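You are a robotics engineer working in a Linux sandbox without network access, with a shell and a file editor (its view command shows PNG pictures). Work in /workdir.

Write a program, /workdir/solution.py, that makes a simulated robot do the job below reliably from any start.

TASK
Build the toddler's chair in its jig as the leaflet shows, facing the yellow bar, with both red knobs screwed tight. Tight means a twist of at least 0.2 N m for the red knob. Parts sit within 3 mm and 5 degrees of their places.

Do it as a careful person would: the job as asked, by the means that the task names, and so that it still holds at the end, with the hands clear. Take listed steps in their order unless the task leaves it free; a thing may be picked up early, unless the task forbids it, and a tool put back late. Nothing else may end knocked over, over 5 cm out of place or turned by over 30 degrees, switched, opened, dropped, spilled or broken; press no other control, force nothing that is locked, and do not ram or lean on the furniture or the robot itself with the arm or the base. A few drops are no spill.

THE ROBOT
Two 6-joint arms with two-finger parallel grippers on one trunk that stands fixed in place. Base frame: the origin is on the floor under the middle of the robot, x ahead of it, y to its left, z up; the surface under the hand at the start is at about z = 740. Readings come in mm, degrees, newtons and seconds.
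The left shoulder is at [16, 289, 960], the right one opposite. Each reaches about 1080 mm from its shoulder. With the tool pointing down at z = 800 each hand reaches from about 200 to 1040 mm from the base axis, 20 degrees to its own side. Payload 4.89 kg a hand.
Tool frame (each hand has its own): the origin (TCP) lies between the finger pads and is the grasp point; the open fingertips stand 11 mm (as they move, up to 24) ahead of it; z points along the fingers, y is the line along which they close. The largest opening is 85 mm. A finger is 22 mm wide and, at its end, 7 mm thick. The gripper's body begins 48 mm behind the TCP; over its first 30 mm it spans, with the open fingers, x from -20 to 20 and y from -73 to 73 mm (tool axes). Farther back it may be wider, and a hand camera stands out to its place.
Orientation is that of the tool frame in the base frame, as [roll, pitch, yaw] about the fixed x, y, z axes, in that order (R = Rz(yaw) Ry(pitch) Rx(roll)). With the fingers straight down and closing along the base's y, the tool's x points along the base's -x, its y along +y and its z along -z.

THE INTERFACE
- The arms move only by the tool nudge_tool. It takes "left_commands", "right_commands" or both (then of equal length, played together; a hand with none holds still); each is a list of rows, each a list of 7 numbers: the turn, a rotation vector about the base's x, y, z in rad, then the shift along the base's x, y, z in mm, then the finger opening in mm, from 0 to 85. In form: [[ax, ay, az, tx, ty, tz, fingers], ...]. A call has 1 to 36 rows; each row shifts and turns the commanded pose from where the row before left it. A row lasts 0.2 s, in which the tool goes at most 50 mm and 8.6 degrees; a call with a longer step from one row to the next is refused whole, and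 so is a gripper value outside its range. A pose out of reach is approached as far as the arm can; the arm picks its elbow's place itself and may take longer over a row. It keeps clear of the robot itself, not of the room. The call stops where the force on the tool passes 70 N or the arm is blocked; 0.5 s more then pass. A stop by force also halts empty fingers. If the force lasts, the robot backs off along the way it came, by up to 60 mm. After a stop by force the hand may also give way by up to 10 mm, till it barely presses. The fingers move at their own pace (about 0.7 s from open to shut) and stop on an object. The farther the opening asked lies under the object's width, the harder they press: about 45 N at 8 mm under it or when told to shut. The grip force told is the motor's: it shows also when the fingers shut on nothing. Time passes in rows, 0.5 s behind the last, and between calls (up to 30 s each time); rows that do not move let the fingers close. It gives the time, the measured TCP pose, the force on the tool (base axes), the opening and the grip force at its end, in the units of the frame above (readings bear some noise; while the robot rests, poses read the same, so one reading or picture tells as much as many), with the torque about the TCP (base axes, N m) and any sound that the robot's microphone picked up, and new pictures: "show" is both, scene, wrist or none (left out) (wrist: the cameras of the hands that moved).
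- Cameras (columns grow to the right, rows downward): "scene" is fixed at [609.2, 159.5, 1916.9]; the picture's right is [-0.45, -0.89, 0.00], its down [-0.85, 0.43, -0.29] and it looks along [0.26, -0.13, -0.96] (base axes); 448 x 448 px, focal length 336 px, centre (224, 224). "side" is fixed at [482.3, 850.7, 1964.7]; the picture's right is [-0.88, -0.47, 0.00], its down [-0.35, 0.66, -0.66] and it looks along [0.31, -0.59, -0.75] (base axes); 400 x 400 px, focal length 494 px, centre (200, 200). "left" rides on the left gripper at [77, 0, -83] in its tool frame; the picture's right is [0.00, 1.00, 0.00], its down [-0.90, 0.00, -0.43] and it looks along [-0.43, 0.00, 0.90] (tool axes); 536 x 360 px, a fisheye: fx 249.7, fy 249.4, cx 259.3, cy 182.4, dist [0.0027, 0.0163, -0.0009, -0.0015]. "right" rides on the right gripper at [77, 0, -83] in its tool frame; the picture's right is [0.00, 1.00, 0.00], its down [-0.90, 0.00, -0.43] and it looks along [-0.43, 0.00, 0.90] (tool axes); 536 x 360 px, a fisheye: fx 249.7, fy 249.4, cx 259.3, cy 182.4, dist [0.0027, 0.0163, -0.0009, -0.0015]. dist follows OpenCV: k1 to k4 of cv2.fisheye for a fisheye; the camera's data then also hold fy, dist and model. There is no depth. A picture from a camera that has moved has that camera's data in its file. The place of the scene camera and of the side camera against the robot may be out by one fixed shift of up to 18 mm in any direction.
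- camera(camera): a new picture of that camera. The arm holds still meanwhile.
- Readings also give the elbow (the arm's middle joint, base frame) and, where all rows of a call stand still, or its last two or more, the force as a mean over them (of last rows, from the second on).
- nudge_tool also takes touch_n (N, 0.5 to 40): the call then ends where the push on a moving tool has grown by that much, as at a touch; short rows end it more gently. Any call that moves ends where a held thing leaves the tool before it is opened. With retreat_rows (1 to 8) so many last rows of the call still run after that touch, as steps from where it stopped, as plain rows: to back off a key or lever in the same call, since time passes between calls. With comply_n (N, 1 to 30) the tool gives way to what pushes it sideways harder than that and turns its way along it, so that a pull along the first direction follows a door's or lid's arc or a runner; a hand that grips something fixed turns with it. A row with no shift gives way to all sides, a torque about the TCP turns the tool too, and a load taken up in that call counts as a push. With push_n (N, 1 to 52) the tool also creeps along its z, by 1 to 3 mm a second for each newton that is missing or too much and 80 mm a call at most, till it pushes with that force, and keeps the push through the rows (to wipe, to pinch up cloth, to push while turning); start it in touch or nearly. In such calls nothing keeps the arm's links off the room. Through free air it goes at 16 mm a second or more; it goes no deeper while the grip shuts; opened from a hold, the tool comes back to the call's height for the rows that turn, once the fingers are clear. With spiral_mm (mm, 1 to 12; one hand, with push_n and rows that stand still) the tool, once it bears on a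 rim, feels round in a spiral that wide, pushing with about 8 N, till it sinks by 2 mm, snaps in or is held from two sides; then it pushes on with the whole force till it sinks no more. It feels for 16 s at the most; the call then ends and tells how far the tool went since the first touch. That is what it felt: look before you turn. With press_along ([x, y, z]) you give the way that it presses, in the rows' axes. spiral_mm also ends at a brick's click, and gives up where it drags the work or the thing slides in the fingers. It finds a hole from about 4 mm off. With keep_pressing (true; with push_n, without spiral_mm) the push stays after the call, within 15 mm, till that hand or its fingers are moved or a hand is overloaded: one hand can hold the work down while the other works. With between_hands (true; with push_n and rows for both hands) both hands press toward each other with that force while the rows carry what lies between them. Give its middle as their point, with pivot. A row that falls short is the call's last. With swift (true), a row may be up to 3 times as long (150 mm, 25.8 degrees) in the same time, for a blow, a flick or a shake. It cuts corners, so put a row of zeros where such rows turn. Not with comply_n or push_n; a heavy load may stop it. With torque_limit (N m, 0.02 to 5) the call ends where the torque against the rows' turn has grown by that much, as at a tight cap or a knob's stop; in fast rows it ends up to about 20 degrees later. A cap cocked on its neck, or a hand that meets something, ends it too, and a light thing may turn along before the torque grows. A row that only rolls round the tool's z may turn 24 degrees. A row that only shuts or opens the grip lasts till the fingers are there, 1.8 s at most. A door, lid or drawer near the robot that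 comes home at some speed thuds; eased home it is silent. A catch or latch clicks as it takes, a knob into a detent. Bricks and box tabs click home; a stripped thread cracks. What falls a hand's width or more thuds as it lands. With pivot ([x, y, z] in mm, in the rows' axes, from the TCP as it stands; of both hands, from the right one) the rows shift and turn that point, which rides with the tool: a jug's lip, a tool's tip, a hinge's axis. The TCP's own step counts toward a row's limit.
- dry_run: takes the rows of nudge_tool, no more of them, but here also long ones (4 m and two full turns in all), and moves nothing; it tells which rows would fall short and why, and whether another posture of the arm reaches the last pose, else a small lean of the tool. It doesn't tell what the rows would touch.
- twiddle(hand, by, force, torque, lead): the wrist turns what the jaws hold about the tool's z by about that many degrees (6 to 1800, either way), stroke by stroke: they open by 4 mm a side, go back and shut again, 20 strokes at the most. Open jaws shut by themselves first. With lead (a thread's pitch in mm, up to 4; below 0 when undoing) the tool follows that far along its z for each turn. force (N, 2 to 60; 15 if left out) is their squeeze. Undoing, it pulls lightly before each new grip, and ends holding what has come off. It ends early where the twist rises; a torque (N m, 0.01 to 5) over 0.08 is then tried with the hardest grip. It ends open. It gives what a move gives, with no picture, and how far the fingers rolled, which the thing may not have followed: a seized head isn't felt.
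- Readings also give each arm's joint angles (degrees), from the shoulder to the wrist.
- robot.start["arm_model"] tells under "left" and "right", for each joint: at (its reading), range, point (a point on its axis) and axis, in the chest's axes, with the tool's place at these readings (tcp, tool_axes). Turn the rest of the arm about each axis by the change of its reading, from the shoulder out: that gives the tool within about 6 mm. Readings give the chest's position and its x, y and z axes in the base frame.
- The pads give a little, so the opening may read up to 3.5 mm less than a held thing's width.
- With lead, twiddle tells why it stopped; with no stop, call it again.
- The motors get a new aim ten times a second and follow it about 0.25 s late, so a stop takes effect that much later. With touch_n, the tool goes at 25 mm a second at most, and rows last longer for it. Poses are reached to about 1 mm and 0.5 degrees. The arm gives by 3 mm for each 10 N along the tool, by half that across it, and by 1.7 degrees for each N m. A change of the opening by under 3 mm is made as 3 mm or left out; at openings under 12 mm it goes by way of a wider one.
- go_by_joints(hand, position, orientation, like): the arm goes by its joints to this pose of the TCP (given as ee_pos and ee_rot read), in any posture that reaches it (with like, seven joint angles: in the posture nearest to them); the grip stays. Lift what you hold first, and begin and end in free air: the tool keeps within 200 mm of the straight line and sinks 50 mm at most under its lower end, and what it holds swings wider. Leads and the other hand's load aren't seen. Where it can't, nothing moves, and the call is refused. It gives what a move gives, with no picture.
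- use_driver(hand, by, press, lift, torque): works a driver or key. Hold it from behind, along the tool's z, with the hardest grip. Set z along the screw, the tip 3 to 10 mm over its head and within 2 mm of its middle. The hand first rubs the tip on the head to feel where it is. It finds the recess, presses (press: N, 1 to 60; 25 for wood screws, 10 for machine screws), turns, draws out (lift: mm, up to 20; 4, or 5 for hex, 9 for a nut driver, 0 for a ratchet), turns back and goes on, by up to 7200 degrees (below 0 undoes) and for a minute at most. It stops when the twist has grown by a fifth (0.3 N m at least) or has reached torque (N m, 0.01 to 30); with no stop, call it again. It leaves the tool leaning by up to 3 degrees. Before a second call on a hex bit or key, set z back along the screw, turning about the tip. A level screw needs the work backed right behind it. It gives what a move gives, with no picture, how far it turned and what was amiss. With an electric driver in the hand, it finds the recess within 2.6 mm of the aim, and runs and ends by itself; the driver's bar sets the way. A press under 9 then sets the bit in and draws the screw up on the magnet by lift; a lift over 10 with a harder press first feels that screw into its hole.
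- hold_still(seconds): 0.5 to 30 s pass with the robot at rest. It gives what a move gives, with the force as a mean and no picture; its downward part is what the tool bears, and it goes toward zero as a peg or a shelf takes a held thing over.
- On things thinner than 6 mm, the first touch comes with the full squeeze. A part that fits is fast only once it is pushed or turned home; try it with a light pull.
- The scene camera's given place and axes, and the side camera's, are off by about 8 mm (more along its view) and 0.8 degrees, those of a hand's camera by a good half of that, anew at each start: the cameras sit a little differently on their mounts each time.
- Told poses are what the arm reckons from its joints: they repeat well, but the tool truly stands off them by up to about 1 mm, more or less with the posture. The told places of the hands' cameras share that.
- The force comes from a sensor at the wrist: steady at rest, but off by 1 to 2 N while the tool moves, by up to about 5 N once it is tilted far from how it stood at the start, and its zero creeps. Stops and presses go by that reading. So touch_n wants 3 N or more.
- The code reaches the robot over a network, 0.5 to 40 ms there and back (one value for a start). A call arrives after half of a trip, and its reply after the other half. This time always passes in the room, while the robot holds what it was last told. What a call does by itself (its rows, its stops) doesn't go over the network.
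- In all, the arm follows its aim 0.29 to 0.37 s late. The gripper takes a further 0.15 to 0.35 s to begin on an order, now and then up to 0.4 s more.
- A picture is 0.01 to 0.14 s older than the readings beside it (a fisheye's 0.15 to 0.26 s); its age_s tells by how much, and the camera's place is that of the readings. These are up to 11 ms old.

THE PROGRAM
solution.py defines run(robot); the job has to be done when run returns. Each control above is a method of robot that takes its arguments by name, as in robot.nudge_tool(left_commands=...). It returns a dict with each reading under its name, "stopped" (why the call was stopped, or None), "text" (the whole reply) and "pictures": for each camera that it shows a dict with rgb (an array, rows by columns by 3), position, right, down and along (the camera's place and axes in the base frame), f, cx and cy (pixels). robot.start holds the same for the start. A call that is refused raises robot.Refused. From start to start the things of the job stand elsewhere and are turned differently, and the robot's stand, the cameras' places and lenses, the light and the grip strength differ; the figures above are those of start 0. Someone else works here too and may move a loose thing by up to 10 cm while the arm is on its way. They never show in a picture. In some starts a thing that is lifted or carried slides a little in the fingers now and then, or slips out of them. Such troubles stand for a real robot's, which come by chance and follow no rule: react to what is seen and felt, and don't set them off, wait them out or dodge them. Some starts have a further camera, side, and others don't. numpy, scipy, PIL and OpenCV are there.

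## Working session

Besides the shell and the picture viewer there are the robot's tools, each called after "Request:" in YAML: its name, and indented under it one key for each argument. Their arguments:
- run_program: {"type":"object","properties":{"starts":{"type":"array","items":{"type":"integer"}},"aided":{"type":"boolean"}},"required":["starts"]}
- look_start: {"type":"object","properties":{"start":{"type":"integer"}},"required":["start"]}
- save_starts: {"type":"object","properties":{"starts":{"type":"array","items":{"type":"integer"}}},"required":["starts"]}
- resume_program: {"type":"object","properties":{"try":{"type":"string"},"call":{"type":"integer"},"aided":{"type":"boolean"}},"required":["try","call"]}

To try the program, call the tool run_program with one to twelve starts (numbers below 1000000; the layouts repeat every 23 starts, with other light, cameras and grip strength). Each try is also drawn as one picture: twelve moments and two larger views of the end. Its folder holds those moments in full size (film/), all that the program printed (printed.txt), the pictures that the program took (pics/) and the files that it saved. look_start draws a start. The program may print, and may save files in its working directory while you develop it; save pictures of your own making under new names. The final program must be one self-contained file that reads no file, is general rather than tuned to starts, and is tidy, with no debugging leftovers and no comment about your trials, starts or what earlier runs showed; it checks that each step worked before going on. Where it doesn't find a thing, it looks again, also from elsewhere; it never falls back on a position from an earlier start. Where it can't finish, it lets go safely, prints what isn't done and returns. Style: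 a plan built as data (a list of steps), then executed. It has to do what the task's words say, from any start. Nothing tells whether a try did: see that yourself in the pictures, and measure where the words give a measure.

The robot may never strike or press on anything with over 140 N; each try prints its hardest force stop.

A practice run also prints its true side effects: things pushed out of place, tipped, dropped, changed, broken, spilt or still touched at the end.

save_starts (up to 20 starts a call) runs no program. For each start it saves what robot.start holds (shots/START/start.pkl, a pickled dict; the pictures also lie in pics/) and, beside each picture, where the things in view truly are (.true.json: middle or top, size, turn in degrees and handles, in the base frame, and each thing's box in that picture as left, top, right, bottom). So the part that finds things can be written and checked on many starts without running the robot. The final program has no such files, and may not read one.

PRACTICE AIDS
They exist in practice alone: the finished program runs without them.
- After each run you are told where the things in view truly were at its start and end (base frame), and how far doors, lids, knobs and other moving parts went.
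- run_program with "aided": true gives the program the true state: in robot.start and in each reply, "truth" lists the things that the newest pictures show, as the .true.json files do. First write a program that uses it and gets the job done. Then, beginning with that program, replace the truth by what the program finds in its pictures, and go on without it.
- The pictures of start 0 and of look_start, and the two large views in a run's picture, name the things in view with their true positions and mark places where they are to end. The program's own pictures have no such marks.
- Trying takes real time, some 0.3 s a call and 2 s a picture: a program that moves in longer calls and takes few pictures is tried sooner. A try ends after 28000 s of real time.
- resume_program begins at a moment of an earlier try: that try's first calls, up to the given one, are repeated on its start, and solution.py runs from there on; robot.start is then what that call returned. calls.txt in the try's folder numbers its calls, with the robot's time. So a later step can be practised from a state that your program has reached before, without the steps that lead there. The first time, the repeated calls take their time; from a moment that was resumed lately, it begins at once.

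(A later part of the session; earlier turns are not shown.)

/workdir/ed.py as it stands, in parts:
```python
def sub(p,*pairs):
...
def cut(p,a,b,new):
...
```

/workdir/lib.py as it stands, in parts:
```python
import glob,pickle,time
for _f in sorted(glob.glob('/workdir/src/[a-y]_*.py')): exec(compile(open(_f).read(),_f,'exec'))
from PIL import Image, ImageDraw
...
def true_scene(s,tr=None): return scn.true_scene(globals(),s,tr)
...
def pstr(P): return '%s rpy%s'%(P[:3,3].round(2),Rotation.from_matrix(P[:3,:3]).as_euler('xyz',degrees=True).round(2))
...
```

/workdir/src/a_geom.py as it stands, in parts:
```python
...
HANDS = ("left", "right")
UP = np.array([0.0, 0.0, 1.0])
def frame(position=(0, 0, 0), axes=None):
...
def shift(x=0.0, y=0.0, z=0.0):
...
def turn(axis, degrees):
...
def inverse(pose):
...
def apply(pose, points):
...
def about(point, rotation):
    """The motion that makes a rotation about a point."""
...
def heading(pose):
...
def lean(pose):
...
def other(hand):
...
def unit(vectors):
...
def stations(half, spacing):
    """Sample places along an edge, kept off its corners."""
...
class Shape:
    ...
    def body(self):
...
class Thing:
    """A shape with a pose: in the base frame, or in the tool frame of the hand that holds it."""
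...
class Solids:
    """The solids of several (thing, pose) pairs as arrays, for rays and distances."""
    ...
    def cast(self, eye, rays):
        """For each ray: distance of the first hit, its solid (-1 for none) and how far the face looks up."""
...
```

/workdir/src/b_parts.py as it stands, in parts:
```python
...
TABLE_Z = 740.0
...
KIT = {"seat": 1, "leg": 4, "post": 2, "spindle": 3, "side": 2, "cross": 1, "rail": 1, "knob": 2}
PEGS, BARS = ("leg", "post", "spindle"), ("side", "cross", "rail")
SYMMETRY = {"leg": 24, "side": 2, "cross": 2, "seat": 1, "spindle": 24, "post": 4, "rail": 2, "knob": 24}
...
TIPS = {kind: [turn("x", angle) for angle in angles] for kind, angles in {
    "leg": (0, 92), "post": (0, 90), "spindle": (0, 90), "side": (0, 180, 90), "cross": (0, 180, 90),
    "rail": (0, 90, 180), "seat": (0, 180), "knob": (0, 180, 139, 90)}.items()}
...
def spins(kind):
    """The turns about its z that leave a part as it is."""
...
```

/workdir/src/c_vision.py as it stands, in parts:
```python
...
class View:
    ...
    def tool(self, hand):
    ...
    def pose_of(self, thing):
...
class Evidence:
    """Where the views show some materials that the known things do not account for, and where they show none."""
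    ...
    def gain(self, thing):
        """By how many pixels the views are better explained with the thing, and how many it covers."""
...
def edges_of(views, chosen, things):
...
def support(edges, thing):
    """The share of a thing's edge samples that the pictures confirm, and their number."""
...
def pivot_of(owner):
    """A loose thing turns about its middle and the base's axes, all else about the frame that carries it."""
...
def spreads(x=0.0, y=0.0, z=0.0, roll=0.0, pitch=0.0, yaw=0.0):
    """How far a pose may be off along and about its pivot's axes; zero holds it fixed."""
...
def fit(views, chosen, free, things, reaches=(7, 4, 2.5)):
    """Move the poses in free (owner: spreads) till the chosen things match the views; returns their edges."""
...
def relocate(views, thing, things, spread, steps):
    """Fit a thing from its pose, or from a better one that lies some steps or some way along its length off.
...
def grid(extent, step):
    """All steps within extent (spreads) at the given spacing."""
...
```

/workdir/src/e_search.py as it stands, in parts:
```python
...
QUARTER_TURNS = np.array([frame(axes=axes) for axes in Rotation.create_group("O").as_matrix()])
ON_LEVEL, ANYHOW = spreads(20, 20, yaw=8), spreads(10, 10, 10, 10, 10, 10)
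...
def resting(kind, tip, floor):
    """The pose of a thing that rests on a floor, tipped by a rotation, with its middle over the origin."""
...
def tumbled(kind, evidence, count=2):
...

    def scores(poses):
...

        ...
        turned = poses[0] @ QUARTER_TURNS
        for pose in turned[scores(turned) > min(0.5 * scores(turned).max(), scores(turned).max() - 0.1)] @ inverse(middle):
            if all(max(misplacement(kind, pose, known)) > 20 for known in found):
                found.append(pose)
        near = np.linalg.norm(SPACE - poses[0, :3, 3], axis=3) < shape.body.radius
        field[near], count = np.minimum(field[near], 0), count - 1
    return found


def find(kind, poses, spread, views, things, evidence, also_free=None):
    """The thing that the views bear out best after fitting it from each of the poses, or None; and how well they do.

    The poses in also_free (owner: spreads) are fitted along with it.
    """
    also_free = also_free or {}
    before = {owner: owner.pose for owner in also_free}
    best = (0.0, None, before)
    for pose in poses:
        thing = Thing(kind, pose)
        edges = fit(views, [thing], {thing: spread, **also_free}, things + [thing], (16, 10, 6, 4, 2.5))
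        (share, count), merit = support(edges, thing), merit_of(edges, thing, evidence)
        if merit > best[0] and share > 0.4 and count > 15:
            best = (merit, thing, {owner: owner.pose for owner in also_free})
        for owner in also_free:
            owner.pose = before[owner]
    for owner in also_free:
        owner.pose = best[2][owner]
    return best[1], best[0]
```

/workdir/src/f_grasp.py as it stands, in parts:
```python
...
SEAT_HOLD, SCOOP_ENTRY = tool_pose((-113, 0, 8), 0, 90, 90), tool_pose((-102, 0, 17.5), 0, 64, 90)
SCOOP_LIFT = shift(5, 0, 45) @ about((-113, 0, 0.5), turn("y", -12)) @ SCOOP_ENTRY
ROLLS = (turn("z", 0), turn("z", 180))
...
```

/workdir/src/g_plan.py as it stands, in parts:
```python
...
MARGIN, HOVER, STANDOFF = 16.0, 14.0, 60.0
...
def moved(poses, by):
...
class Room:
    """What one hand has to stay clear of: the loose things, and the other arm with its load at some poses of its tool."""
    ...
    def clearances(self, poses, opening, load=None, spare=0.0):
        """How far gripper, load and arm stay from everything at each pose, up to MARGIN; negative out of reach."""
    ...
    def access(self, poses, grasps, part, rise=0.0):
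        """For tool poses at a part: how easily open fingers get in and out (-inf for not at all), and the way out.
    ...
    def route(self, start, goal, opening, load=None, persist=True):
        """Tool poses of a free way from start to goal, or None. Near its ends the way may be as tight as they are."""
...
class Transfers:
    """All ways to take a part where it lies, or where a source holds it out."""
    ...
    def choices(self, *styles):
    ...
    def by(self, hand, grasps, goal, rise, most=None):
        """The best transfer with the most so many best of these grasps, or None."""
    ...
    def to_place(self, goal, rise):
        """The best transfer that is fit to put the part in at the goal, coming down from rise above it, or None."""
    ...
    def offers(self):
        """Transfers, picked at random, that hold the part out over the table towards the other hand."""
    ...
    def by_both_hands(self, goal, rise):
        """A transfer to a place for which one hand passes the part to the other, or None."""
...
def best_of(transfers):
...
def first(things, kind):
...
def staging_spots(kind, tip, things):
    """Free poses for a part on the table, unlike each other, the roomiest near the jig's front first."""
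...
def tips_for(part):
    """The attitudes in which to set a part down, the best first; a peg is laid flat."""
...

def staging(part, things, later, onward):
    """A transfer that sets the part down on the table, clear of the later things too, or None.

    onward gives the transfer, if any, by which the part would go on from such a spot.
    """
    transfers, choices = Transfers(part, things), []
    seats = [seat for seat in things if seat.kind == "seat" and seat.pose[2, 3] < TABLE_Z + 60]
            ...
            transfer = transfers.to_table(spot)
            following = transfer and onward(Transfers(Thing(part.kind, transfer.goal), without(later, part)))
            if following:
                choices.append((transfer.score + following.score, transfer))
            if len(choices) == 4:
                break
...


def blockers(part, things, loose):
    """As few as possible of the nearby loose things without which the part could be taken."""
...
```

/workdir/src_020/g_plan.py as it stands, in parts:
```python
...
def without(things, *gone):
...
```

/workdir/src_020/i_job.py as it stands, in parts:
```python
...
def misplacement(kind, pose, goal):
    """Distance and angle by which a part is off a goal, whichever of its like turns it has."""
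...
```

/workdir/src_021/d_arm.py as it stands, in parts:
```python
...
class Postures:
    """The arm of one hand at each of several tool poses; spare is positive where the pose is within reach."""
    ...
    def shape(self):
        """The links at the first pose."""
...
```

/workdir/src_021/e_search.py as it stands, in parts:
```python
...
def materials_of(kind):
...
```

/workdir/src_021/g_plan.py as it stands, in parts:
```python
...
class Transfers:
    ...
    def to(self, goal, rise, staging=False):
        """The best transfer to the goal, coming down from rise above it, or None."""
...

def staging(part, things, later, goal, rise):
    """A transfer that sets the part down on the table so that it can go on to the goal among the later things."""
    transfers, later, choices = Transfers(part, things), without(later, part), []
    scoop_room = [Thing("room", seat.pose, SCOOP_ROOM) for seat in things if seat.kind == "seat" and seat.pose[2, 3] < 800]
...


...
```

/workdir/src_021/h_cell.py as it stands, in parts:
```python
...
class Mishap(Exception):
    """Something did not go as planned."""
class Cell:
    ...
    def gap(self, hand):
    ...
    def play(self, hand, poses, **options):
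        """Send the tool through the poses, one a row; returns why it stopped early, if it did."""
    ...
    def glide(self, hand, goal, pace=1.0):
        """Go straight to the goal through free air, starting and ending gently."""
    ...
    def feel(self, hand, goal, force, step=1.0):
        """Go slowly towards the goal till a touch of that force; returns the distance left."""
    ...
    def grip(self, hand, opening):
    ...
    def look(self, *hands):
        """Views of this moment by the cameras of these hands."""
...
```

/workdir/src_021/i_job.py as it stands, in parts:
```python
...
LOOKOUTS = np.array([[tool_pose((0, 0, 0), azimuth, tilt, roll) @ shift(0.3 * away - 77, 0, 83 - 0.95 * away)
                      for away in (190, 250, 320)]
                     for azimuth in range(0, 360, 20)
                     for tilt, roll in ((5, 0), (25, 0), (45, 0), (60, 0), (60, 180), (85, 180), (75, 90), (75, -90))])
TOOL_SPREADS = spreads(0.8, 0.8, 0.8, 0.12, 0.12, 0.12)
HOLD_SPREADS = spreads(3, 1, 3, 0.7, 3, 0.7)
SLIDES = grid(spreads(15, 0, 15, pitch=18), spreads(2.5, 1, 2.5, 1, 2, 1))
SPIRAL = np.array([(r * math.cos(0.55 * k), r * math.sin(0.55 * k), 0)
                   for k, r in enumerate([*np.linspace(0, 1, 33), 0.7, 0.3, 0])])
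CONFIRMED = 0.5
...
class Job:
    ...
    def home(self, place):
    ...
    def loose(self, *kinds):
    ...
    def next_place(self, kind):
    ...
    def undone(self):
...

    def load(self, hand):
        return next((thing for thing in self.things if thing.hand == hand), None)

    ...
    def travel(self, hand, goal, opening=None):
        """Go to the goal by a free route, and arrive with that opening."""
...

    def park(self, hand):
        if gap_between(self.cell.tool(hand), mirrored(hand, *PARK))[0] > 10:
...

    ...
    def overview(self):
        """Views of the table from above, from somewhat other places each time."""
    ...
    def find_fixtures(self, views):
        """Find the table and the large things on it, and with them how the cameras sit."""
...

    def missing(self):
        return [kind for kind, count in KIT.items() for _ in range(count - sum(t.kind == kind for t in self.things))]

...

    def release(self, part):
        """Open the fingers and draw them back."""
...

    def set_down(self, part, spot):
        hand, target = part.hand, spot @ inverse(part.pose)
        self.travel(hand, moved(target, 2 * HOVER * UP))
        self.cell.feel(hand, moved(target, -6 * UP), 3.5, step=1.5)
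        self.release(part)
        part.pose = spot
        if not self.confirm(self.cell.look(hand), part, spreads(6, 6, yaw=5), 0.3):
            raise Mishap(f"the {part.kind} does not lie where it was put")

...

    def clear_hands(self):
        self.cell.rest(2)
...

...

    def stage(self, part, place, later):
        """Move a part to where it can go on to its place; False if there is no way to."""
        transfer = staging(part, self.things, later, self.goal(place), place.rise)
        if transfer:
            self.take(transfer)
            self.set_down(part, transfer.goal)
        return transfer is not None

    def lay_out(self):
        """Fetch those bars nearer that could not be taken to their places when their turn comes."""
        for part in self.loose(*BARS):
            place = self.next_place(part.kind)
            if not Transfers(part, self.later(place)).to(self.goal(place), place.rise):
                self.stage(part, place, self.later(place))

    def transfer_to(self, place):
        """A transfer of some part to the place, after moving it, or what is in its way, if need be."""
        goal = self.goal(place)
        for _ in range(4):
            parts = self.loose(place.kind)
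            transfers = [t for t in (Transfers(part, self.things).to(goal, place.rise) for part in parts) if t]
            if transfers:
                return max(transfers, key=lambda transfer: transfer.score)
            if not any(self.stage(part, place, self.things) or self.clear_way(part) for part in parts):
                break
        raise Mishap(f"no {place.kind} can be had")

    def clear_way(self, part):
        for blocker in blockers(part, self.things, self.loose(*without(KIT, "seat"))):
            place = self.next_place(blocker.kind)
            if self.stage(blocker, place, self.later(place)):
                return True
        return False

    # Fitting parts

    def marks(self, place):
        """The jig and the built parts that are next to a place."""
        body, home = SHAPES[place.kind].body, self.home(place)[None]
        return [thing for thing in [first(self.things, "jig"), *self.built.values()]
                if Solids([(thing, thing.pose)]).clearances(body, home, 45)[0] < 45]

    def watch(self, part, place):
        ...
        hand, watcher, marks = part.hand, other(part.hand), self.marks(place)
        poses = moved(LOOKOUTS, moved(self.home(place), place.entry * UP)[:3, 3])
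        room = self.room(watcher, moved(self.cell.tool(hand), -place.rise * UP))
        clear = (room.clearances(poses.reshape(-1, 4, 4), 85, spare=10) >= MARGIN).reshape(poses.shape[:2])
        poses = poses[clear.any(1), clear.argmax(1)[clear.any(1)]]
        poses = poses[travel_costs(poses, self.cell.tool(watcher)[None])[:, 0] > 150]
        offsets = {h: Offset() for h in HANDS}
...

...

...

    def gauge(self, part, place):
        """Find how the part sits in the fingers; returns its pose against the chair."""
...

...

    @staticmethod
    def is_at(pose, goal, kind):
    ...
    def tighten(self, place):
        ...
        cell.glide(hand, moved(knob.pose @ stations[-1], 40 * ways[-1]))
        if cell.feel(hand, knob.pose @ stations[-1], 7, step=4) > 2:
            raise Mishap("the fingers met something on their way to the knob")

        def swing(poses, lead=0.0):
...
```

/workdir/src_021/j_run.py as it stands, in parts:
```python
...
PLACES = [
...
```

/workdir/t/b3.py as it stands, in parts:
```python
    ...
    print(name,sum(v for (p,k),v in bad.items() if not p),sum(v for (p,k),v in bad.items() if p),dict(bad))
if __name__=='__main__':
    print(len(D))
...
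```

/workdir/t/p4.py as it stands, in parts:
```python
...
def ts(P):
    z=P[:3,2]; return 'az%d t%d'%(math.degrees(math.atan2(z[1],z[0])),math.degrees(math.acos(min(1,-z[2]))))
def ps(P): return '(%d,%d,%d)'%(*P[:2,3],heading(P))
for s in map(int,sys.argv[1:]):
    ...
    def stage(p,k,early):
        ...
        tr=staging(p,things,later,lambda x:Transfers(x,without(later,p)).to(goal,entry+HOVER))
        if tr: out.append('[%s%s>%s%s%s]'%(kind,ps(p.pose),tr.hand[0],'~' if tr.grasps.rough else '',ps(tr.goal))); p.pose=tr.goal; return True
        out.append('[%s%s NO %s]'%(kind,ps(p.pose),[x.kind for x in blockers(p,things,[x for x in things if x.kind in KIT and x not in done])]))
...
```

```bash
cd /workdir && cat > /tmp/e2.py <<'E'
import sys; sys.path.insert(0,'/workdir')
from ed import *
sub('src/e_search.py',
('''        for pose in turned[scores(turned) > min(0.5 * scores(turned).max(), scores(turned).max() - 0.1)] @ inverse(middle):
            if all(max(misplacement(kind, pose, known)) > 20 for known in found):
                found.append(pose)
''','''        best = scores(turned).max()
        found += list(turned[scores(turned) > min(0.5 * best, best - 0.1)] @ inverse(middle))
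'''),
('''count - 1
    return found
''','''count - 1
    return distinct(kind, found)


def distinct(kind, poses):
    kept = []
    for pose in poses:
        if all(max(misplacement(kind, pose, known)) > 20 for known in kept):
            kept.append(pose)
    return kept


def lookalikes(part, things):
    """The poses in which a part would look much the same from afar, and how far each may be off."""
    middle, size = frame(part.shape.body.middle), np.ptp(part.shape.skin, axis=0)
    if part.kind != "knob":
        turns = QUARTER_TURNS[np.abs(np.abs(QUARTER_TURNS[:, :3, :3]) @ size - size).max(1) < 25]
        return distinct(part.kind, [part.pose, *(part.pose @ middle @ turns @ inverse(middle))]), ANYHOW
    x, y, z = (part.pose @ middle)[:3, 3] + 8 * UP
    floor = max(TABLE_Z, z - Solids([(thing, thing.pose) for thing in things]).cast(np.array([x, y, z]), -UP[None])[0][0])
    poses = [shift(x, y) @ turn("z", yaw) @ resting("knob", tip, floor) for tip in TIPS["knob"] for yaw in range(0, 360, 30)]
    return distinct("knob", [*poses[::12], *poses]), spreads(10, 10, 1.5, yaw=15)
'''))
sub('src/i_job.py',
('''SLIDES = grid(spreads(15, 0, 15, pitch=18), spreads(2.5, 1, 2.5, 1, 2, 1))
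''','''SLIDES = grid(spreads(15, 0, 15, pitch=18), spreads(2.5, 1, 2.5, 1, 2, 1))
NUDGES = grid(spreads(14, 14, yaw=8), spreads(2, 2, 1, 1, 1, 2))
'''),
('''    def load(self, hand):''','''    def is_exposed(self, place):
        """Whether the built part at a place could come off: it is not screwed on, and no later part lies over it."""
        part, later = self.built[place], PLACES[PLACES.index(place) + 1:]
        above = Solids([(thing, thing.pose) for spot, thing in self.built.items() if spot in later])
        lifted = np.array([moved(part.pose, height * UP) for height in (5, 40, 80)])
        return (part.pose - self.home(place))[2, 3] > -0.5 and above.clearances(part.shape.body, lifted, 1).min() > 0

    def load(self, hand):'''),
('''    def park(self, hand):''','''    def advance(self, hand, goal, way):
        """Feel along the way to the goal with open fingers."""
        if self.cell.feel(hand, goal, 7, step=4) > 2:
            self.cell.glide(hand, moved(self.cell.tool(hand), 40 * way))
            raise Mishap("the fingers met something on their way")

    def lookouts(self, hand, point, room):
        """Free poses of a hand's tool from which its camera looks at a point, the nearest in each direction."""
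        poses = moved(LOOKOUTS, point)
        clear = (room.clearances(poses.reshape(-1, 4, 4), 85, spare=10) >= MARGIN).reshape(poses.shape[:2])
        return poses[clear.any(1), clear.argmax(1)[clear.any(1)]]

    def park(self, hand):'''))
sub('src/i_job.py',('def lookouts(self, hand, point, room)','def lookouts(self, point, room)'),("Free poses of a hand's tool from","Free poses of the tool from"))
cut('src/i_job.py','    def missing(self):','    def release(self','''    def close_views(self, part):
        """Up to three views of a part from close by, from directions that differ as much as they can."""
        middle, core, views = pivot_of(part)[:3, 3], apply(part.pose, part.shape.core[:40]), []
        hand, poses = max(((hand, self.lookouts(middle, self.room(hand))) for hand in HANDS), key=lambda pair: len(pair[1]))
        eyes = (poses @ self.cell.last_views[hand].mount)[:, :3, 3]
        screen = Solids([(thing, thing.pose) for thing in without(self.things, part)])
        seen = [np.mean(screen.cast(eye, unit(core - eye))[0] > np.linalg.norm(core - eye, axis=1)) for eye in eyes]
        worth, ways, apart = seen / np.linalg.norm(eyes - middle, axis=1), unit(eyes - middle), np.ones(len(eyes))
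        while len(views) < 3 and (worth * apart).any():
            k = (worth * apart).argmax()
            worth[k] = 0
            if self.room(hand).route(self.cell.tool(hand), poses[k], 85, persist=False):
                self.travel(hand, poses[k], 85)
                views += self.cell.look(hand)
                apart = np.minimum(apart, np.linalg.norm(ways - ways[k], axis=1))
        self.park(hand)
        return views

    def inspect(self, part):
        """Tell from close by which way round a part lies; forget it if it is not there."""
        views, others = self.close_views(part), without(self.things, part)
        if views:
            evidence = Evidence(views, others, materials_of(part.kind), 2)
            found, merit = find(part.kind, *lookalikes(part, others), views, others, evidence)
            if merit < 0.35:
                return self.things.remove(part)
            part.pose = found.pose
        if part.kind == "spindle" and part.pose[:3, 2] @ (-0.3, 0, 1) < 0:
            part.pose = part.pose @ about(part.shape.body.middle, turn("x", 180))

    def missing(self):
        return [kind for kind, count in KIT.items() for _ in range(count - sum(t.kind == kind for t in self.things))]

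    def is_gone(self, views, part):
        """Whether neither the edges nor the colour of a built part show where it was."""
        return (not self.confirm(views, part, spreads(), 0.3)
                and Evidence(views, without(self.things, part), materials_of(part.kind)).gain(part)[0] < 0)

    def count_in(self, part):
        """Count a loose part as built if it sits at a free place of its kind."""
        for place in without(PLACES, *self.built):
            if part.kind == place.kind and self.is_at(part.pose, self.home(place), part.kind):
                part.pose, self.built[place] = self.home(place), part

    def survey(self):
        """Bring what is known up to date with new views, and with further ones if a part is missing."""
        for _ in range(2):
            views = self.overview()
            if not self.loose("jig"):
                self.find_fixtures(views)
            for leaflet in self.loose("leaflet"):
                self.confirm(views, leaflet, spreads(20, 20, yaw=5), 0)
            doubted = [part for part in self.loose(*KIT) if not self.confirm(views, part, spreads(3, 3, yaw=2), 0.72)]
            doubted += [self.built.pop(place) for place, part in list(self.built.items())
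                        if self.is_exposed(place) and self.is_gone(views, part)]
            self.things = without(self.things, *doubted)
            trusted = list(self.things)
            for kind in self.missing():
                known = [part.pose for part in doubted if part.kind == kind] + [self.home(self.next_place(kind))]
                self.things += filter(None, [self.search(kind, views, known)])
            for part in self.loose(*KIT):
                self.count_in(part)
            for part in without(self.loose(*KIT), *trusted):
                if lean(part.pose) > 0.1 or part.kind not in PEGS and self.surveys > 1:
                    self.inspect(part)
                    self.count_in(part)
            if not self.missing():
                return

    def check(self):
        self.survey()
        if self.undone():
            raise Mishap("the chair has come apart")

    def sight(self, hand, part, tolerance):
        """Fix where a part lies from close by; it has to be within tolerance of where it was thought to be."""
        before, views = part.pose, self.cell.look(hand)
        if support(edges_of(views, [part], self.things), part)[1] >= 15:
            share = relocate(views, part, self.things, spreads(2, 2, yaw=2), NUDGES)
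            if share < 0.35 or misplacement(part.kind, part.pose, before)[0] > tolerance:
                raise Mishap(f"the {part.kind} is not where it was")

    # Taking and leaving

    def approach(self, transfer):
        """Go up to a part that lies, looking at it twice on the way; returns the pose at which the fingers grip."""
        hand, part, way, self.transfer = transfer.hand, transfer.part, transfer.way, transfer
        self.park(other(hand))
        stops = np.array([moved(part.pose @ transfer.entry, (STANDOFF + extra) * way) for extra in range(0, 81, 20)])
        clear = np.logical_and.accumulate(self.room(hand).clearances(stops[1:], transfer.grasps.opening, spare=5) > 8)
        self.travel(hand, stops[clear.sum()], transfer.grasps.opening)
        self.sight(hand, part, 8)
        self.advance(hand, moved(part.pose @ transfer.entry, STANDOFF * way), way)
        self.sight(hand, part, 8)
        return part.pose @ transfer.entry

    def meet(self, transfer):
        """Have the other hand hold the part out, and go up to it; returns the pose at which the fingers grip."""
        hand, part = transfer.hand, transfer.part
        self.take(transfer.source)
        self.travel(part.hand, transfer.pose @ inverse(part.pose))
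        self.travel(hand, moved(transfer.pose @ transfer.entry, STANDOFF * transfer.way), transfer.grasps.opening)
        pose, view = self.gauge(part, []), self.cell.last_views[hand]
        return view.tools[hand] @ inverse(view.tool(hand)) @ pose @ transfer.entry

    def take(self, transfer):
        cell, hand, part, grasps = self.cell, transfer.hand, transfer.part, transfer.grasps
        entry = self.meet(transfer) if transfer.source else self.approach(transfer)
        cell.glide(hand, moved(entry, 40 * transfer.way))
        self.advance(hand, entry, transfer.way)
        if grasps.style == "scoop":
            roll = ROLLS[transfer.row % 2]
            cell.glide(hand, entry @ roll @ inverse(SCOOP_ENTRY) @ SCOOP_LIFT @ roll, 0.2)
        if grasps.style == "rough":
            cell.play(hand, [moved(cell.aims[hand], -3.5 * UP)] * 2)
        cell.grip(hand, 0)
        if not grasps.width - 4 < cell.gap(hand) < grasps.width + (10 if grasps.style == "rough" else 2.5):
            cell.grip(hand, grasps.opening)
            cell.glide(hand, moved(entry, STANDOFF * transfer.way))
            raise Mishap(f"the fingers missed the {part.kind}")
        part.hand, part.pose, self.transfer = hand, inverse(transfer.hold), transfer
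        if transfer.source:
            cell.grip(other(hand), transfer.source.grasps.opening)
            cell.glide(other(hand), cell.aims[other(hand)] @ shift(z=-STANDOFF), 0.5)
            return self.park(other(hand))
        lifts = np.array([moved(cell.aims[hand], height * UP) for height in (3, 10, 20, 35, 50)])
        cell.glide(hand, lifts[(self.room(hand).clearances(lifts, grasps.width, part) + np.arange(5) / 9).argmax()], 0.4)

''')
cut('src/i_job.py','        if not self.confirm(self.cell.look(hand), part, spreads(6','    def clear_hands','''        self.sight(hand, part, 100)

    def put_back(self, seat):
        """Slide the seat off the lower finger onto its stand, whichever edge it is held by."""
        hand, transfer, rest = seat.hand, self.transfer, moved(first(self.things, "stand").pose, 22 * UP)
        roll = max(ROLLS, key=lambda roll: Postures(hand, rest @ SCOOP_LIFT @ roll).spare[0])
        raised = rest @ SCOOP_LIFT @ roll @ inverse(seat.pose @ transfer.hold)
        self.travel(hand, moved(raised, 40 * UP))
        self.cell.feel(hand, raised, 5, step=2)
        self.cell.grip(hand, transfer.grasps.opening)
        seat.hand, seat.pose = None, rest @ SEAT_HOLD @ roll @ inverse(transfer.hold)
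        self.cell.glide(hand, rest @ SCOOP_ENTRY @ roll, 0.2)
        self.cell.glide(hand, rest @ SCOOP_ENTRY @ roll @ shift(z=-STANDOFF), 0.5)

    def put_away(self, part):
        """Get a held part out of the hand: the seat onto its stand, any other onto the table."""
        if part.kind == "seat":
            return self.put_back(part)
        hand, turns = part.hand, spins(part.kind)
        room, tips = Room(hand, without(self.things, part)), tips_for(Thing(part.kind, self.cell.tool(hand) @ part.pose))
        for height, tip in itertools.product((0, 7, 14, 21, 35), tips):
            for spot in itertools.islice(staging_spots(part.kind, tip, self.things), 30):
                raised = Thing(part.kind, moved(spot, height * UP))
                ease = room.access(raised.pose @ turns @ inverse(part.pose), self.transfer.grasps, raised, 2 * HOVER)[0]
                if np.isfinite(ease).any():
                    return self.set_down(part, spot @ turns[ease.argmax()], height)
        raise Mishap(f"there is no place to put the {part.kind} down")

''')
sub('src/i_job.py',('''    def set_down(self, part, spot):
        hand, target = part.hand, spot @ inverse(part.pose)
''','''    def set_down(self, part, spot, height=0):
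        """Lower a part onto a spot, or to that height over it where the fingers would touch first, and let go."""
        hand, target = part.hand, moved(spot @ inverse(part.pose), height * UP)
'''))
cut('src/i_job.py','    def stage(self, part','    # Fitting parts','''    def stage(self, part, place, later):
        """Move a part to where it can go on to its place among the later things; False if there is no way to."""
        transfer = staging(part, self.things, later, self.goal(place), place.rise)
        if transfer:
            self.take(transfer)
            self.set_down(part, transfer.goal)
        return transfer is not None

    def lay_out(self):
        """Fetch those bars nearer that could not be taken to their places when their turn comes."""
        for part in self.loose(*BARS):
            place = self.next_place(part.kind)
            if not Transfers(part, self.later(place)).to_place(self.goal(place), place.rise):
                self.stage(part, place, self.later(place))

    def transfer_to(self, place):
        """A transfer of some part to the place, after moving it, or what is in its way, if need be."""
        goal, parts = self.goal(place), self.loose(place.kind)
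        for _ in range(4):
            options = [Transfers(part, self.things) for part in parts]
            transfer = best_of(option.to_place(goal, place.rise) for option in options)
            if transfer is None and any(self.stage(part, place, self.things) for part in parts):
                continue
            transfer = transfer or best_of(option.by_both_hands(goal, place.rise) for option in options)
            if transfer:
                return transfer
            if not any(self.free_up(option) for option in options):
                break
        raise Mishap(f"no {place.kind} can be had")

    def free_up(self, transfers):
        """Put a part down elsewhere if it can be taken at all, else move what is in its way; False if neither works."""
        for transfer in transfers.offers():
            self.take(transfer)
            self.put_away(transfers.part)
            return True
        for blocker in blockers(transfers.part, self.things, self.loose(*without(KIT, "seat"))):
            place = self.next_place(blocker.kind)
            if self.stage(blocker, place, self.later(place)):
                return True
        return False

''')
sub('src/g_plan.py',('''def staging(part, things, later, onward):
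    """A transfer that sets the part down on the table, clear of the later things too, or None.

    onward gives the transfer, if any, by which the part would go on from such a spot.
    """
''','''def staging(part, things, later, goal, rise):
    """A transfer that sets the part down on the table so that it can go on to the goal among the later things."""
'''),('''            following = transfer and onward(Transfers(Thing(part.kind, transfer.goal), without(later, part)))
            if following:
                choices.append((transfer.score + following.score, transfer))
''','''            onward = transfer and Transfers(Thing(part.kind, transfer.goal), without(later, part)).to_place(goal, rise)
            if onward:
                choices.append((transfer.score + onward.score, transfer))
'''))
sub('src/i_job.py',('''        poses = moved(LOOKOUTS, moved(self.home(place), place.entry * UP)[:3, 3])
        room = self.room(watcher, moved(self.cell.tool(hand), -place.rise * UP))
        clear = (room.clearances(poses.reshape(-1, 4, 4), 85, spare=10) >= MARGIN).reshape(poses.shape[:2])
        poses = poses[clear.any(1), clear.argmax(1)[clear.any(1)]]
''','''        room = self.room(watcher, moved(self.cell.tool(hand), -place.rise * UP))
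        poses = self.lookouts(self.home(place)[:3, 3] + place.entry * UP, room)
'''))
cut('src/i_job.py','    def gauge(self','    @staticmethod','''    def gauge(self, part, marks):
        """Find how a held part sits in the fingers; returns its pose against the marks."""
        views, before = self.cell.look(*HANDS), part.pose
        free = {offset: TOOL_SPREADS for offset in views[0].offsets.values()}
        free.update({camera: 0.5 * TOOL_SPREADS for camera in self.cell.cameras.values()})
        fit(views, marks, free, self.things, (5, 3))
        spread, slides = HOLD_SPREADS, SLIDES
        if part.kind == "knob":
            spread, slides = spread * (1, 1, 1, 0, 0, 0), slides[slides[:, 4] == 0]
        if relocate(views, part, self.things, spread, slides) < 0.35:
            part.pose = before
            raise Mishap(f"the {part.kind} is not seen in the fingers")
        fit(views, marks + [part], {**free, part: spread}, self.things, (3, 2))
        return views[0].pose_of(part)

    def align(self, part, place, goal, height):
        """Bring the part straight over its goal, to that height; returns the pose of the tool that puts it there."""
        for _ in range(4):
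            pose = self.gauge(part, self.marks(place))
            if SYMMETRY[part.kind] > 4:
                goal = goal @ turn("z", heading(inverse(goal) @ pose))
            target, above = goal @ inverse(pose) @ self.cell.tool(part.hand), (pose - goal)[2, 3]
            distance, angle = misplacement(part.kind, pose, moved(goal, above * UP))
            self.cell.glide(part.hand, moved(target, height * UP), 0.4)
            if distance < 2 and angle < 1.5 and abs(above - height) < 5:
                return target
        raise Mishap(f"the {part.kind} does not stay over its place")

    def height_over(self, hand, target):
        return (self.cell.tool(hand) - target)[2, 3]

    def insert(self, part, place, target):
        """Lower the part, stirring it a little where it has to find its way in; True if it went all the way."""
        hand, entry = part.hand, place.rise - HOVER
        if self.height_over(hand, target) > entry + 7:
            self.cell.glide(hand, moved(target, (entry + 5) * UP))
        for force in (5, 6, 8):
            self.cell.feel(hand, moved(target, (0 if place.drop else -1.5) * UP), force, 2.0 if entry > 50 else 1.0)
            height = self.height_over(hand, target)
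            if height < 3:
                return self.is_at(self.gauge(part, self.marks(place)), self.goal(place), part.kind)
            stir = SPIRAL * (*place.stir, 0) @ self.home(place)[:3, :3].T
            self.cell.play(hand, [moved(target, (height - 1.5) * UP + aside) for aside in stir])
            if force > 5 and self.height_over(hand, target) > height - 0.8:
                break
        return False

    def put_in(self, part, place, goal):
        """Get the hovering part into its place: where it sticks, first set it straight there, then begin anew."""
        for _ in range(2):
            self.watch(part, place)
            target = self.align(part, place, goal, place.rise)
            for _ in range(2):
                if self.insert(part, place, target):
                    return
                target = self.align(part, place, goal, self.height_over(part.hand, target) + 2)
            self.cell.glide(part.hand, moved(target, place.rise * UP), 0.3)
        raise Mishap(f"the {part.kind} does not go in")

''')
cut('src/i_job.py','        for _ in range(4):\n            self.watch(part, place)','        self.release(part)\n        home','''        self.put_in(part, place, goal)
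''')
sub('src/i_job.py',('''        if cell.feel(hand, knob.pose @ stations[-1], 7, step=4) > 2:
            raise Mishap("the fingers met something on their way to the knob")
''','''        self.advance(hand, knob.pose @ stations[-1], ways[-1])
'''))
E
python /tmp/e2.py && cat > t/p5.py <<'E'
from lib import *
import sys
def ts(P):
    z=P[:3,2]; return 'az%d t%d'%(math.degrees(math.atan2(z[1],z[0])),math.degrees(math.acos(min(1,-z[2]))))
def ps(P): return '(%d,%d,%d)'%(*P[:2,3],heading(P))
class Dry(Job):
    def __init__(s,things): s.things,s.built,s.tight,s.out=things,{},set(),[]
    def take(s,t):
        if t.source: s.out.append('HANDOVER')
        s.last=t
    def set_down(s,p,spot,h=0): s.out.append('[%s%s>%s%s%s]'%(p.kind,ps(p.pose),s.last.hand[0],'~'*(s.last.grasps.style=='rough'),ps(spot))); p.pose=spot
    def put_away(s,p): s.out.append('PUTAWAY'); raise Mishap('x')
if __name__=='__main__':
  for s in map(int,sys.argv[1:]):
    j=Dry(true_scene(s)); t=time.time(); j.lay_out()
    try:
      for place in PLACES:
        b=j.transfer_to(place); j.take(b); k=place.kind
        j.out.append(b.hand[0] if k not in BARS+('seat',) else '%s:%s%.1f(%d)'%(k[:2],b.hand[0],b.score,b.hold[0,3]))
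        b.part.pose=j.home(place); j.built[place]=b.part
    except Mishap as m: j.out.append('FAIL %s'%m)
    print(s,' '.join(j.out),'%.0fs'%(time.time()-t),flush=True)
E
(./py t/p5.py 0 1 2 3 4 5 6 7 8 9 10 11 > /tmp/a.txt 2>&1 &) ; ./py t/p5.py 12 13 14 15 16 17 18 19 20 21 22; sleep 20; cat /tmp/a.txt
```

```text
12 [rail(1048,51,-104)>l~(603,-335,-90)] l l r r si:l5.2(-24) [post(916,-118,0)>l(623,-55,6)] [side(1038,-142,179)>r~(722,-195,-119)] si:r5.3(24) cr:l4.2(-36) se:l6.3(-113) r r r r l ra:l3.8(-19) r r 41s
13 [rail(1010,38,-113)>l~(623,120,-90)] l l r r si:l5.3(-24) si:r5.5(24) cr:l4.2(12) se:l6.3(-113) r r r l r ra:l3.8(-19) r r 33s
14 [cross(1039,-21,-158)>r(623,-55,-90)] [rail(975,259,-88)>l(663,-300,-90)] r r r r si:r5.1(24) [post(916,-218,0)>r(775,-348,167)] [side(1021,-192,92)>r~(603,-510,90)] si:r5.1(-24) cr:r6.3(0) se:r6.2(-113) r r r r r ra:r3.7(19) r r 53s
15 l r r r si:l5.2(24) si:r5.2(-24) cr:l6.0(-6) se:l6.1(-113) r r r r r [rail(1058,-73,-109)>r(703,-265,-119)] ra:r2.5(64) r r 30s
16 [cross(1037,410,-91)>l~(623,85,-90)] [rail(1054,63,39)>r~(603,-405,90)] l l r r si:l5.2(-24) si:r5.2(-24) cr:l6.3(0) se:l6.3(-113) r r r l r ra:l2.5(64) r r 42s
17 [rail(1048,95,161)>l(643,-125,90)] l l l r si:l5.1(-24) si:r5.5(24) cr:l5.9(0) se:l6.4(-113) r r r l r ra:l4.0(19) r r 34s
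18 [rail(983,46,75)>l~(603,-55,90)] l l r r si:l5.1(-24) si:r5.5(-24) cr:l5.9(-6) se:l6.3(-113) r r r l r ra:l3.8(19) r r 35s
19 [rail(1073,147,-69)>l(603,-195,-90)] l l l r si:l5.2(23) si:r5.2(-24) cr:l6.0(0) se:l6.2(-113) r r r l l ra:l3.9(-19) l r 36s
20 [cross(1039,349,-90)>l~(603,-335,-90)] [rail(963,353,-97)>l(963,470,-60)] l l r r si:l5.3(-24) si:r5.0(-24) cr:r6.1(6) se:l6.3(-113) r r r l r ra:l3.7(-19) r r 41s
21 [cross(1035,350,-90)>l~(623,50,-90)] [rail(994,307,-89)>l~(963,470,-60)] l l r r si:l5.5(-24) si:r5.4(-24) cr:l6.3(0) se:l6.3(-113) r r r l r ra:l3.7(-19) r r 40s
22 [side(1020,123,-176)>l(703,-20,-180)] [cross(804,321,169)>l~(623,155,90)] l l l r si:l5.5(24) si:l5.4(24) cr:l6.3(0) se:l6.2(-113) r r r l l ra:l3.5(-19) l r 44s
0 [cross(1027,189,-75)>l(623,14,-90)] l r r r si:l5.3(-24) si:r5.5(-24) cr:l6.3(0) se:l6.1(-113) r r r r r ra:l2.5(-64) r r 30s
1 [cross(1032,314,-91)>l~(623,15,-90)] [rail(961,232,-102)>l~(603,-265,-90)] l r r r si:l4.9(-24) si:r5.1(-24) cr:l6.3(0) se:l6.1(-113) r r r r r ra:l2.6(-64) r r 36s
2 [cross(1051,385,-87)>l~(623,120,-90)] l l l r si:l5.2(-24) si:r5.2(24) cr:l6.3(0) se:l6.4(-113) r r r l r ra:l3.6(-19) r r 33s
3 [cross(1040,367,-93)>l~(623,-20,-90)] [rail(948,297,-99)>l(963,470,-60)] l l r r si:l4.8(24) si:r5.2(-24) cr:l6.3(0) se:l6.3(-113) r r r l r ra:l3.7(-19) r r 37s
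4 [side(646,61,93)>l(623,15,90)] [cross(1031,398,98)>l~(603,-300,90)] [rail(1046,18,173)>l(963,470,119)] l l r r si:l5.3(-24) si:r5.1(-24) cr:l6.1(6) se:l6.3(-113) r r r l r ra:l3.7(19) r r 47s
5 [rail(919,180,171)>l(623,85,90)] l l r r si:l5.4(24) si:r5.2(24) cr:l5.4(6) se:l6.3(-113) r r r l r ra:l3.8(19) r r 34s
6 [rail(1051,69,144)>l(623,190,90)] l l l r si:l5.5(24) si:r5.1(-24) cr:l5.9(0) se:l6.2(-113) r r r l l ra:l3.9(19) l r 37s
7 [cross(1024,404,103)>l~(623,120,90)] l l r r si:l5.2(24) si:r5.5(24) cr:l6.3(0) se:l6.3(-113) r r r l r ra:l3.4(-19) r r 35s
8 [rail(1061,66,146)>l(603,-265,90)] l l r r si:l5.4(-24) si:r5.2(24) cr:l4.3(12) se:l6.3(-113) r r r l r ra:l3.8(19) r r 34s
9 [cross(975,58,70)>r(623,-20,90)] l r r r si:r4.9(-24) si:r5.2(24) cr:l6.3(0) se:l6.1(-113) r r r r r ra:l2.0(-64) r r 35s
10 [side(1031,-370,-117)>r(703,-230,-150)] [cross(1006,237,-90)>l~(603,85,-90)] [rail(945,340,-97)>l(963,120,-90)] l r r r si:l5.2(-24) si:r5.5(24) cr:l6.3(0) se:l6.1(-113) r r r r r ra:l1.9(-64) r r 45s
11 [cross(1046,-35,-21)>l(703,-475,-60)] l r r r si:l5.2(24) si:r5.4(24) cr:r6.3(0) se:l6.1(-113) r r r r r ra:l1.6(-64) r r 33s
```

```bash
cd /workdir && cat > t/p6.py <<'E'
from lib import *
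import sys
exec(open('t/p5.py').read().split("if __name__")[0])
rng=np.random.default_rng(int(sys.argv[1]))
cases=[(4,180),(5,90),(6,180),(6,90),(13,180),(13,90),(14,180),(15,139),(14,90),(2,92),(9,90),(12,90)]
for idx,ang in cases*int(sys.argv[2]):
    s=int(rng.integers(23)); j=Dry(true_scene(s))
    for place in PLACES[:idx]:
        p=j.loose(place.kind)[0]; p.pose=j.home(place); j.built[place]=p
    place=PLACES[idx]; ps_=j.loose(place.kind); part=ps_[0]; j.things=without(j.things,*ps_[1:])
    S=Solids([(t,t.pose) for t in j.things if t is not part and t.kind!='table']); jy=first(j.things,'jig').pose[1,3]
    while True:
        P=shift(rng.uniform(620,1020),jy+rng.uniform(-330,150))@turn('z',rng.uniform(0,360))@resting(part.kind,turn('x',ang),740)
        g=S.clearances(part.shape.body,P[None],50)[0]
        if g>0.5: break
    part.pose=P; t=time.time()
    try:
        b=j.transfer_to(place); j.take(b); j.out.append('%s %.1f %s'%(b.hand[0],b.score,ts(b.goal@b.hold)))
        if b.source: j.out.append('src %.1f at %s %s / %s'%(b.source.score,b.pose[:3,3].round(),ts(b.pose@b.source.hold),ts(b.pose@b.hold)))
    except Mishap as m: j.out.append('FAIL %s'%m)
    print(s,part.kind,ang,pstr(moved(P,(0,-jy,0))),'gap %d'%g,' '.join(j.out),'%.0fs'%(time.time()-t),flush=True)
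E
(timeout 560 ./py t/p6.py 0 2 > /tmp/a.txt 2>&1 &) ; timeout 560 ./py t/p6.py 1 2 > /tmp/b.txt 2>&1; sleep 10; cat /tmp/a.txt /tmp/b.txt | sed -E 's/\.[0-9]+ +/ /g; s/ +/ /g' | cut -c1-190
```

```text
19 side 180 [ 727 -310 756. ] rpy[180. 0. 5.95] gap 0 HANDOVER r 3 az0 t54 src 0 at [729. -63. 998.] az-76 t49 / az56 t95 57s
14 side 90 [626 23 758. ] rpy[90. 0. 63.24] gap 18 HANDOVER r 5 az0 t0 src -0 at [ 713. 246. 1075.] az-6 t54 / az98 t69 61s
2 cross 180 [ 631 -270 756. ] rpy[-180. 0. -118.58] gap 50 HANDOVER l 5 az-90 t15 src -0 at [ 718. 212. 1007.] az74 t53 / az-105 t126 89s
19 cross 90 [1026 137 752. ] rpy[ 90. 0. -113.2] gap 9 FAIL no cross can be had 19s
21 rail 180 [ 999 -109 774. ] rpy[180. 0. -87.22] gap 50 FAIL no rail can be had 1s
14 rail 90 [1009 -277 752. ] rpy[ 90. 0. -97.55] gap 21 [rail(1009,-327,-97)>r(640,-160,-90)] r 3 az-15 t90 7s
22 knob 180 [1007 -322 765. ] rpy[180. 0. -49.09] gap 50 [knob(1007,-172,-49)>r(663,-20,-45)] l 1 az-30 t105 19s
21 knob 139 [1005 134 763.79] rpy[139. 0. 53.56] gap 50 [knob(1005,184,53)>l(675,-120,48)] r 3 az15 t90 17s
11 knob 90 [974 52 753 ] rpy[ 90. 0. 172.8] gap 50 FAIL no knob can be had 2s
22 leg 92 [632 -40 755.68] rpy[ 92. 0. -175.41] gap 37 l 4 az59 t40 1s
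20 spindle 90 [1032 -237 748.84] rpy[ 90. 0. -161.06] gap 49 FAIL no spindle can be had 6s
21 post 90 [573 -61 751. ] rpy[90. 0. 28.31] gap 50 r 4 az0 t50 0s
5 side 180 [990 29 756. ] rpy[180. 0. -50.15] gap 3 HANDOVER r 3 az0 t45 src 0 at [ 676. -106. 1071.] az-55 t73 / az108 t103 53s
15 side 90 [ 725 -266 758. ] rpy[ 90. 0. -118.78] gap 50 HANDOVER r 5 az0 t0 src -0 at [ 763. 145. 1016.] az-91 t54 / az46 t43 39s
1 cross 180 [ 686 -140 756. ] rpy[180. 0. -32.31] gap 13 HANDOVER r 4 az90 t0 src 0 at [ 704. -206. 1023.] az-84 t71 / az95 t108 71s
16 cross 90 [ 754 -243 752. ] rpy[ 90. 0. -117.89] gap 12 HANDOVER r 5 az90 t0 src -0 at [761. 150. 949.] az-105 t84 / az-11 t58 115s
10 side 180 [684 135 756. ] rpy[ 180. 0. -174.22] gap 1 HANDOVER r 3 az0 t0 src 0 at [ 704. -206. 1023.] az-84 t71 / az95 t108 60s
11 side 90 [674 -29 758. ] rpy[ 90. 0. -80.39] gap 5 FAIL no side can be had 10s
8 cross 180 [ 732 -226 756. ] rpy[-180. 0. -129.84] gap 5 HANDOVER r 2 az90 t29 src 1 at [ 706. -205. 1021.] az-84 t71 / az105 t120 76s
14 cross 90 [992 72 752. ] rpy[ 90. 0. -41.21] gap 11 PUTAWAY FAIL x 211s
1 rail 180 [ 685 -149 774. ] rpy[180. 0. 114.03] gap 14 [rail(685,-149,114)>r(643,-510,90)] r 2 az90 t54 32s
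15 rail 90 [ 614 -218 752. ] rpy[ 90. 0. 151.63] gap 50 l 3 az-15 t90 0s
14 knob 180 [ 717 -206 765. ] rpy[180. 0. 26.35] gap 50 [knob(717,-256,26)>r(643,-195,29)] l 2 az-59 t105 75s
2 knob 139 [ 667 -156 763.79] rpy[139. 0. 151.53] gap 28 [knob(667,-56,151)>l(651,-55,-101)] l 3 az-14 t90 21s
11 knob 90 [ 755 -273 753 ] rpy[90. 0. 73.17] gap 38 r 3 az15 t60 1s
15 leg 92 [ 664 -208 755.68] rpy[ 92. 0. 112.7] gap 12 r 3 az29 t74 0s
21 spindle 90 [1095 64 748.84] rpy[ 90. 0. -75.19] gap 20 FAIL no spindle can be had 16s
13 post 90 [ 590 -129 751. ] rpy[90. 0. 83.48] gap 13 [post(590,-79,83)>l(650,-103,29)] r 4 az0 t50 6s
```

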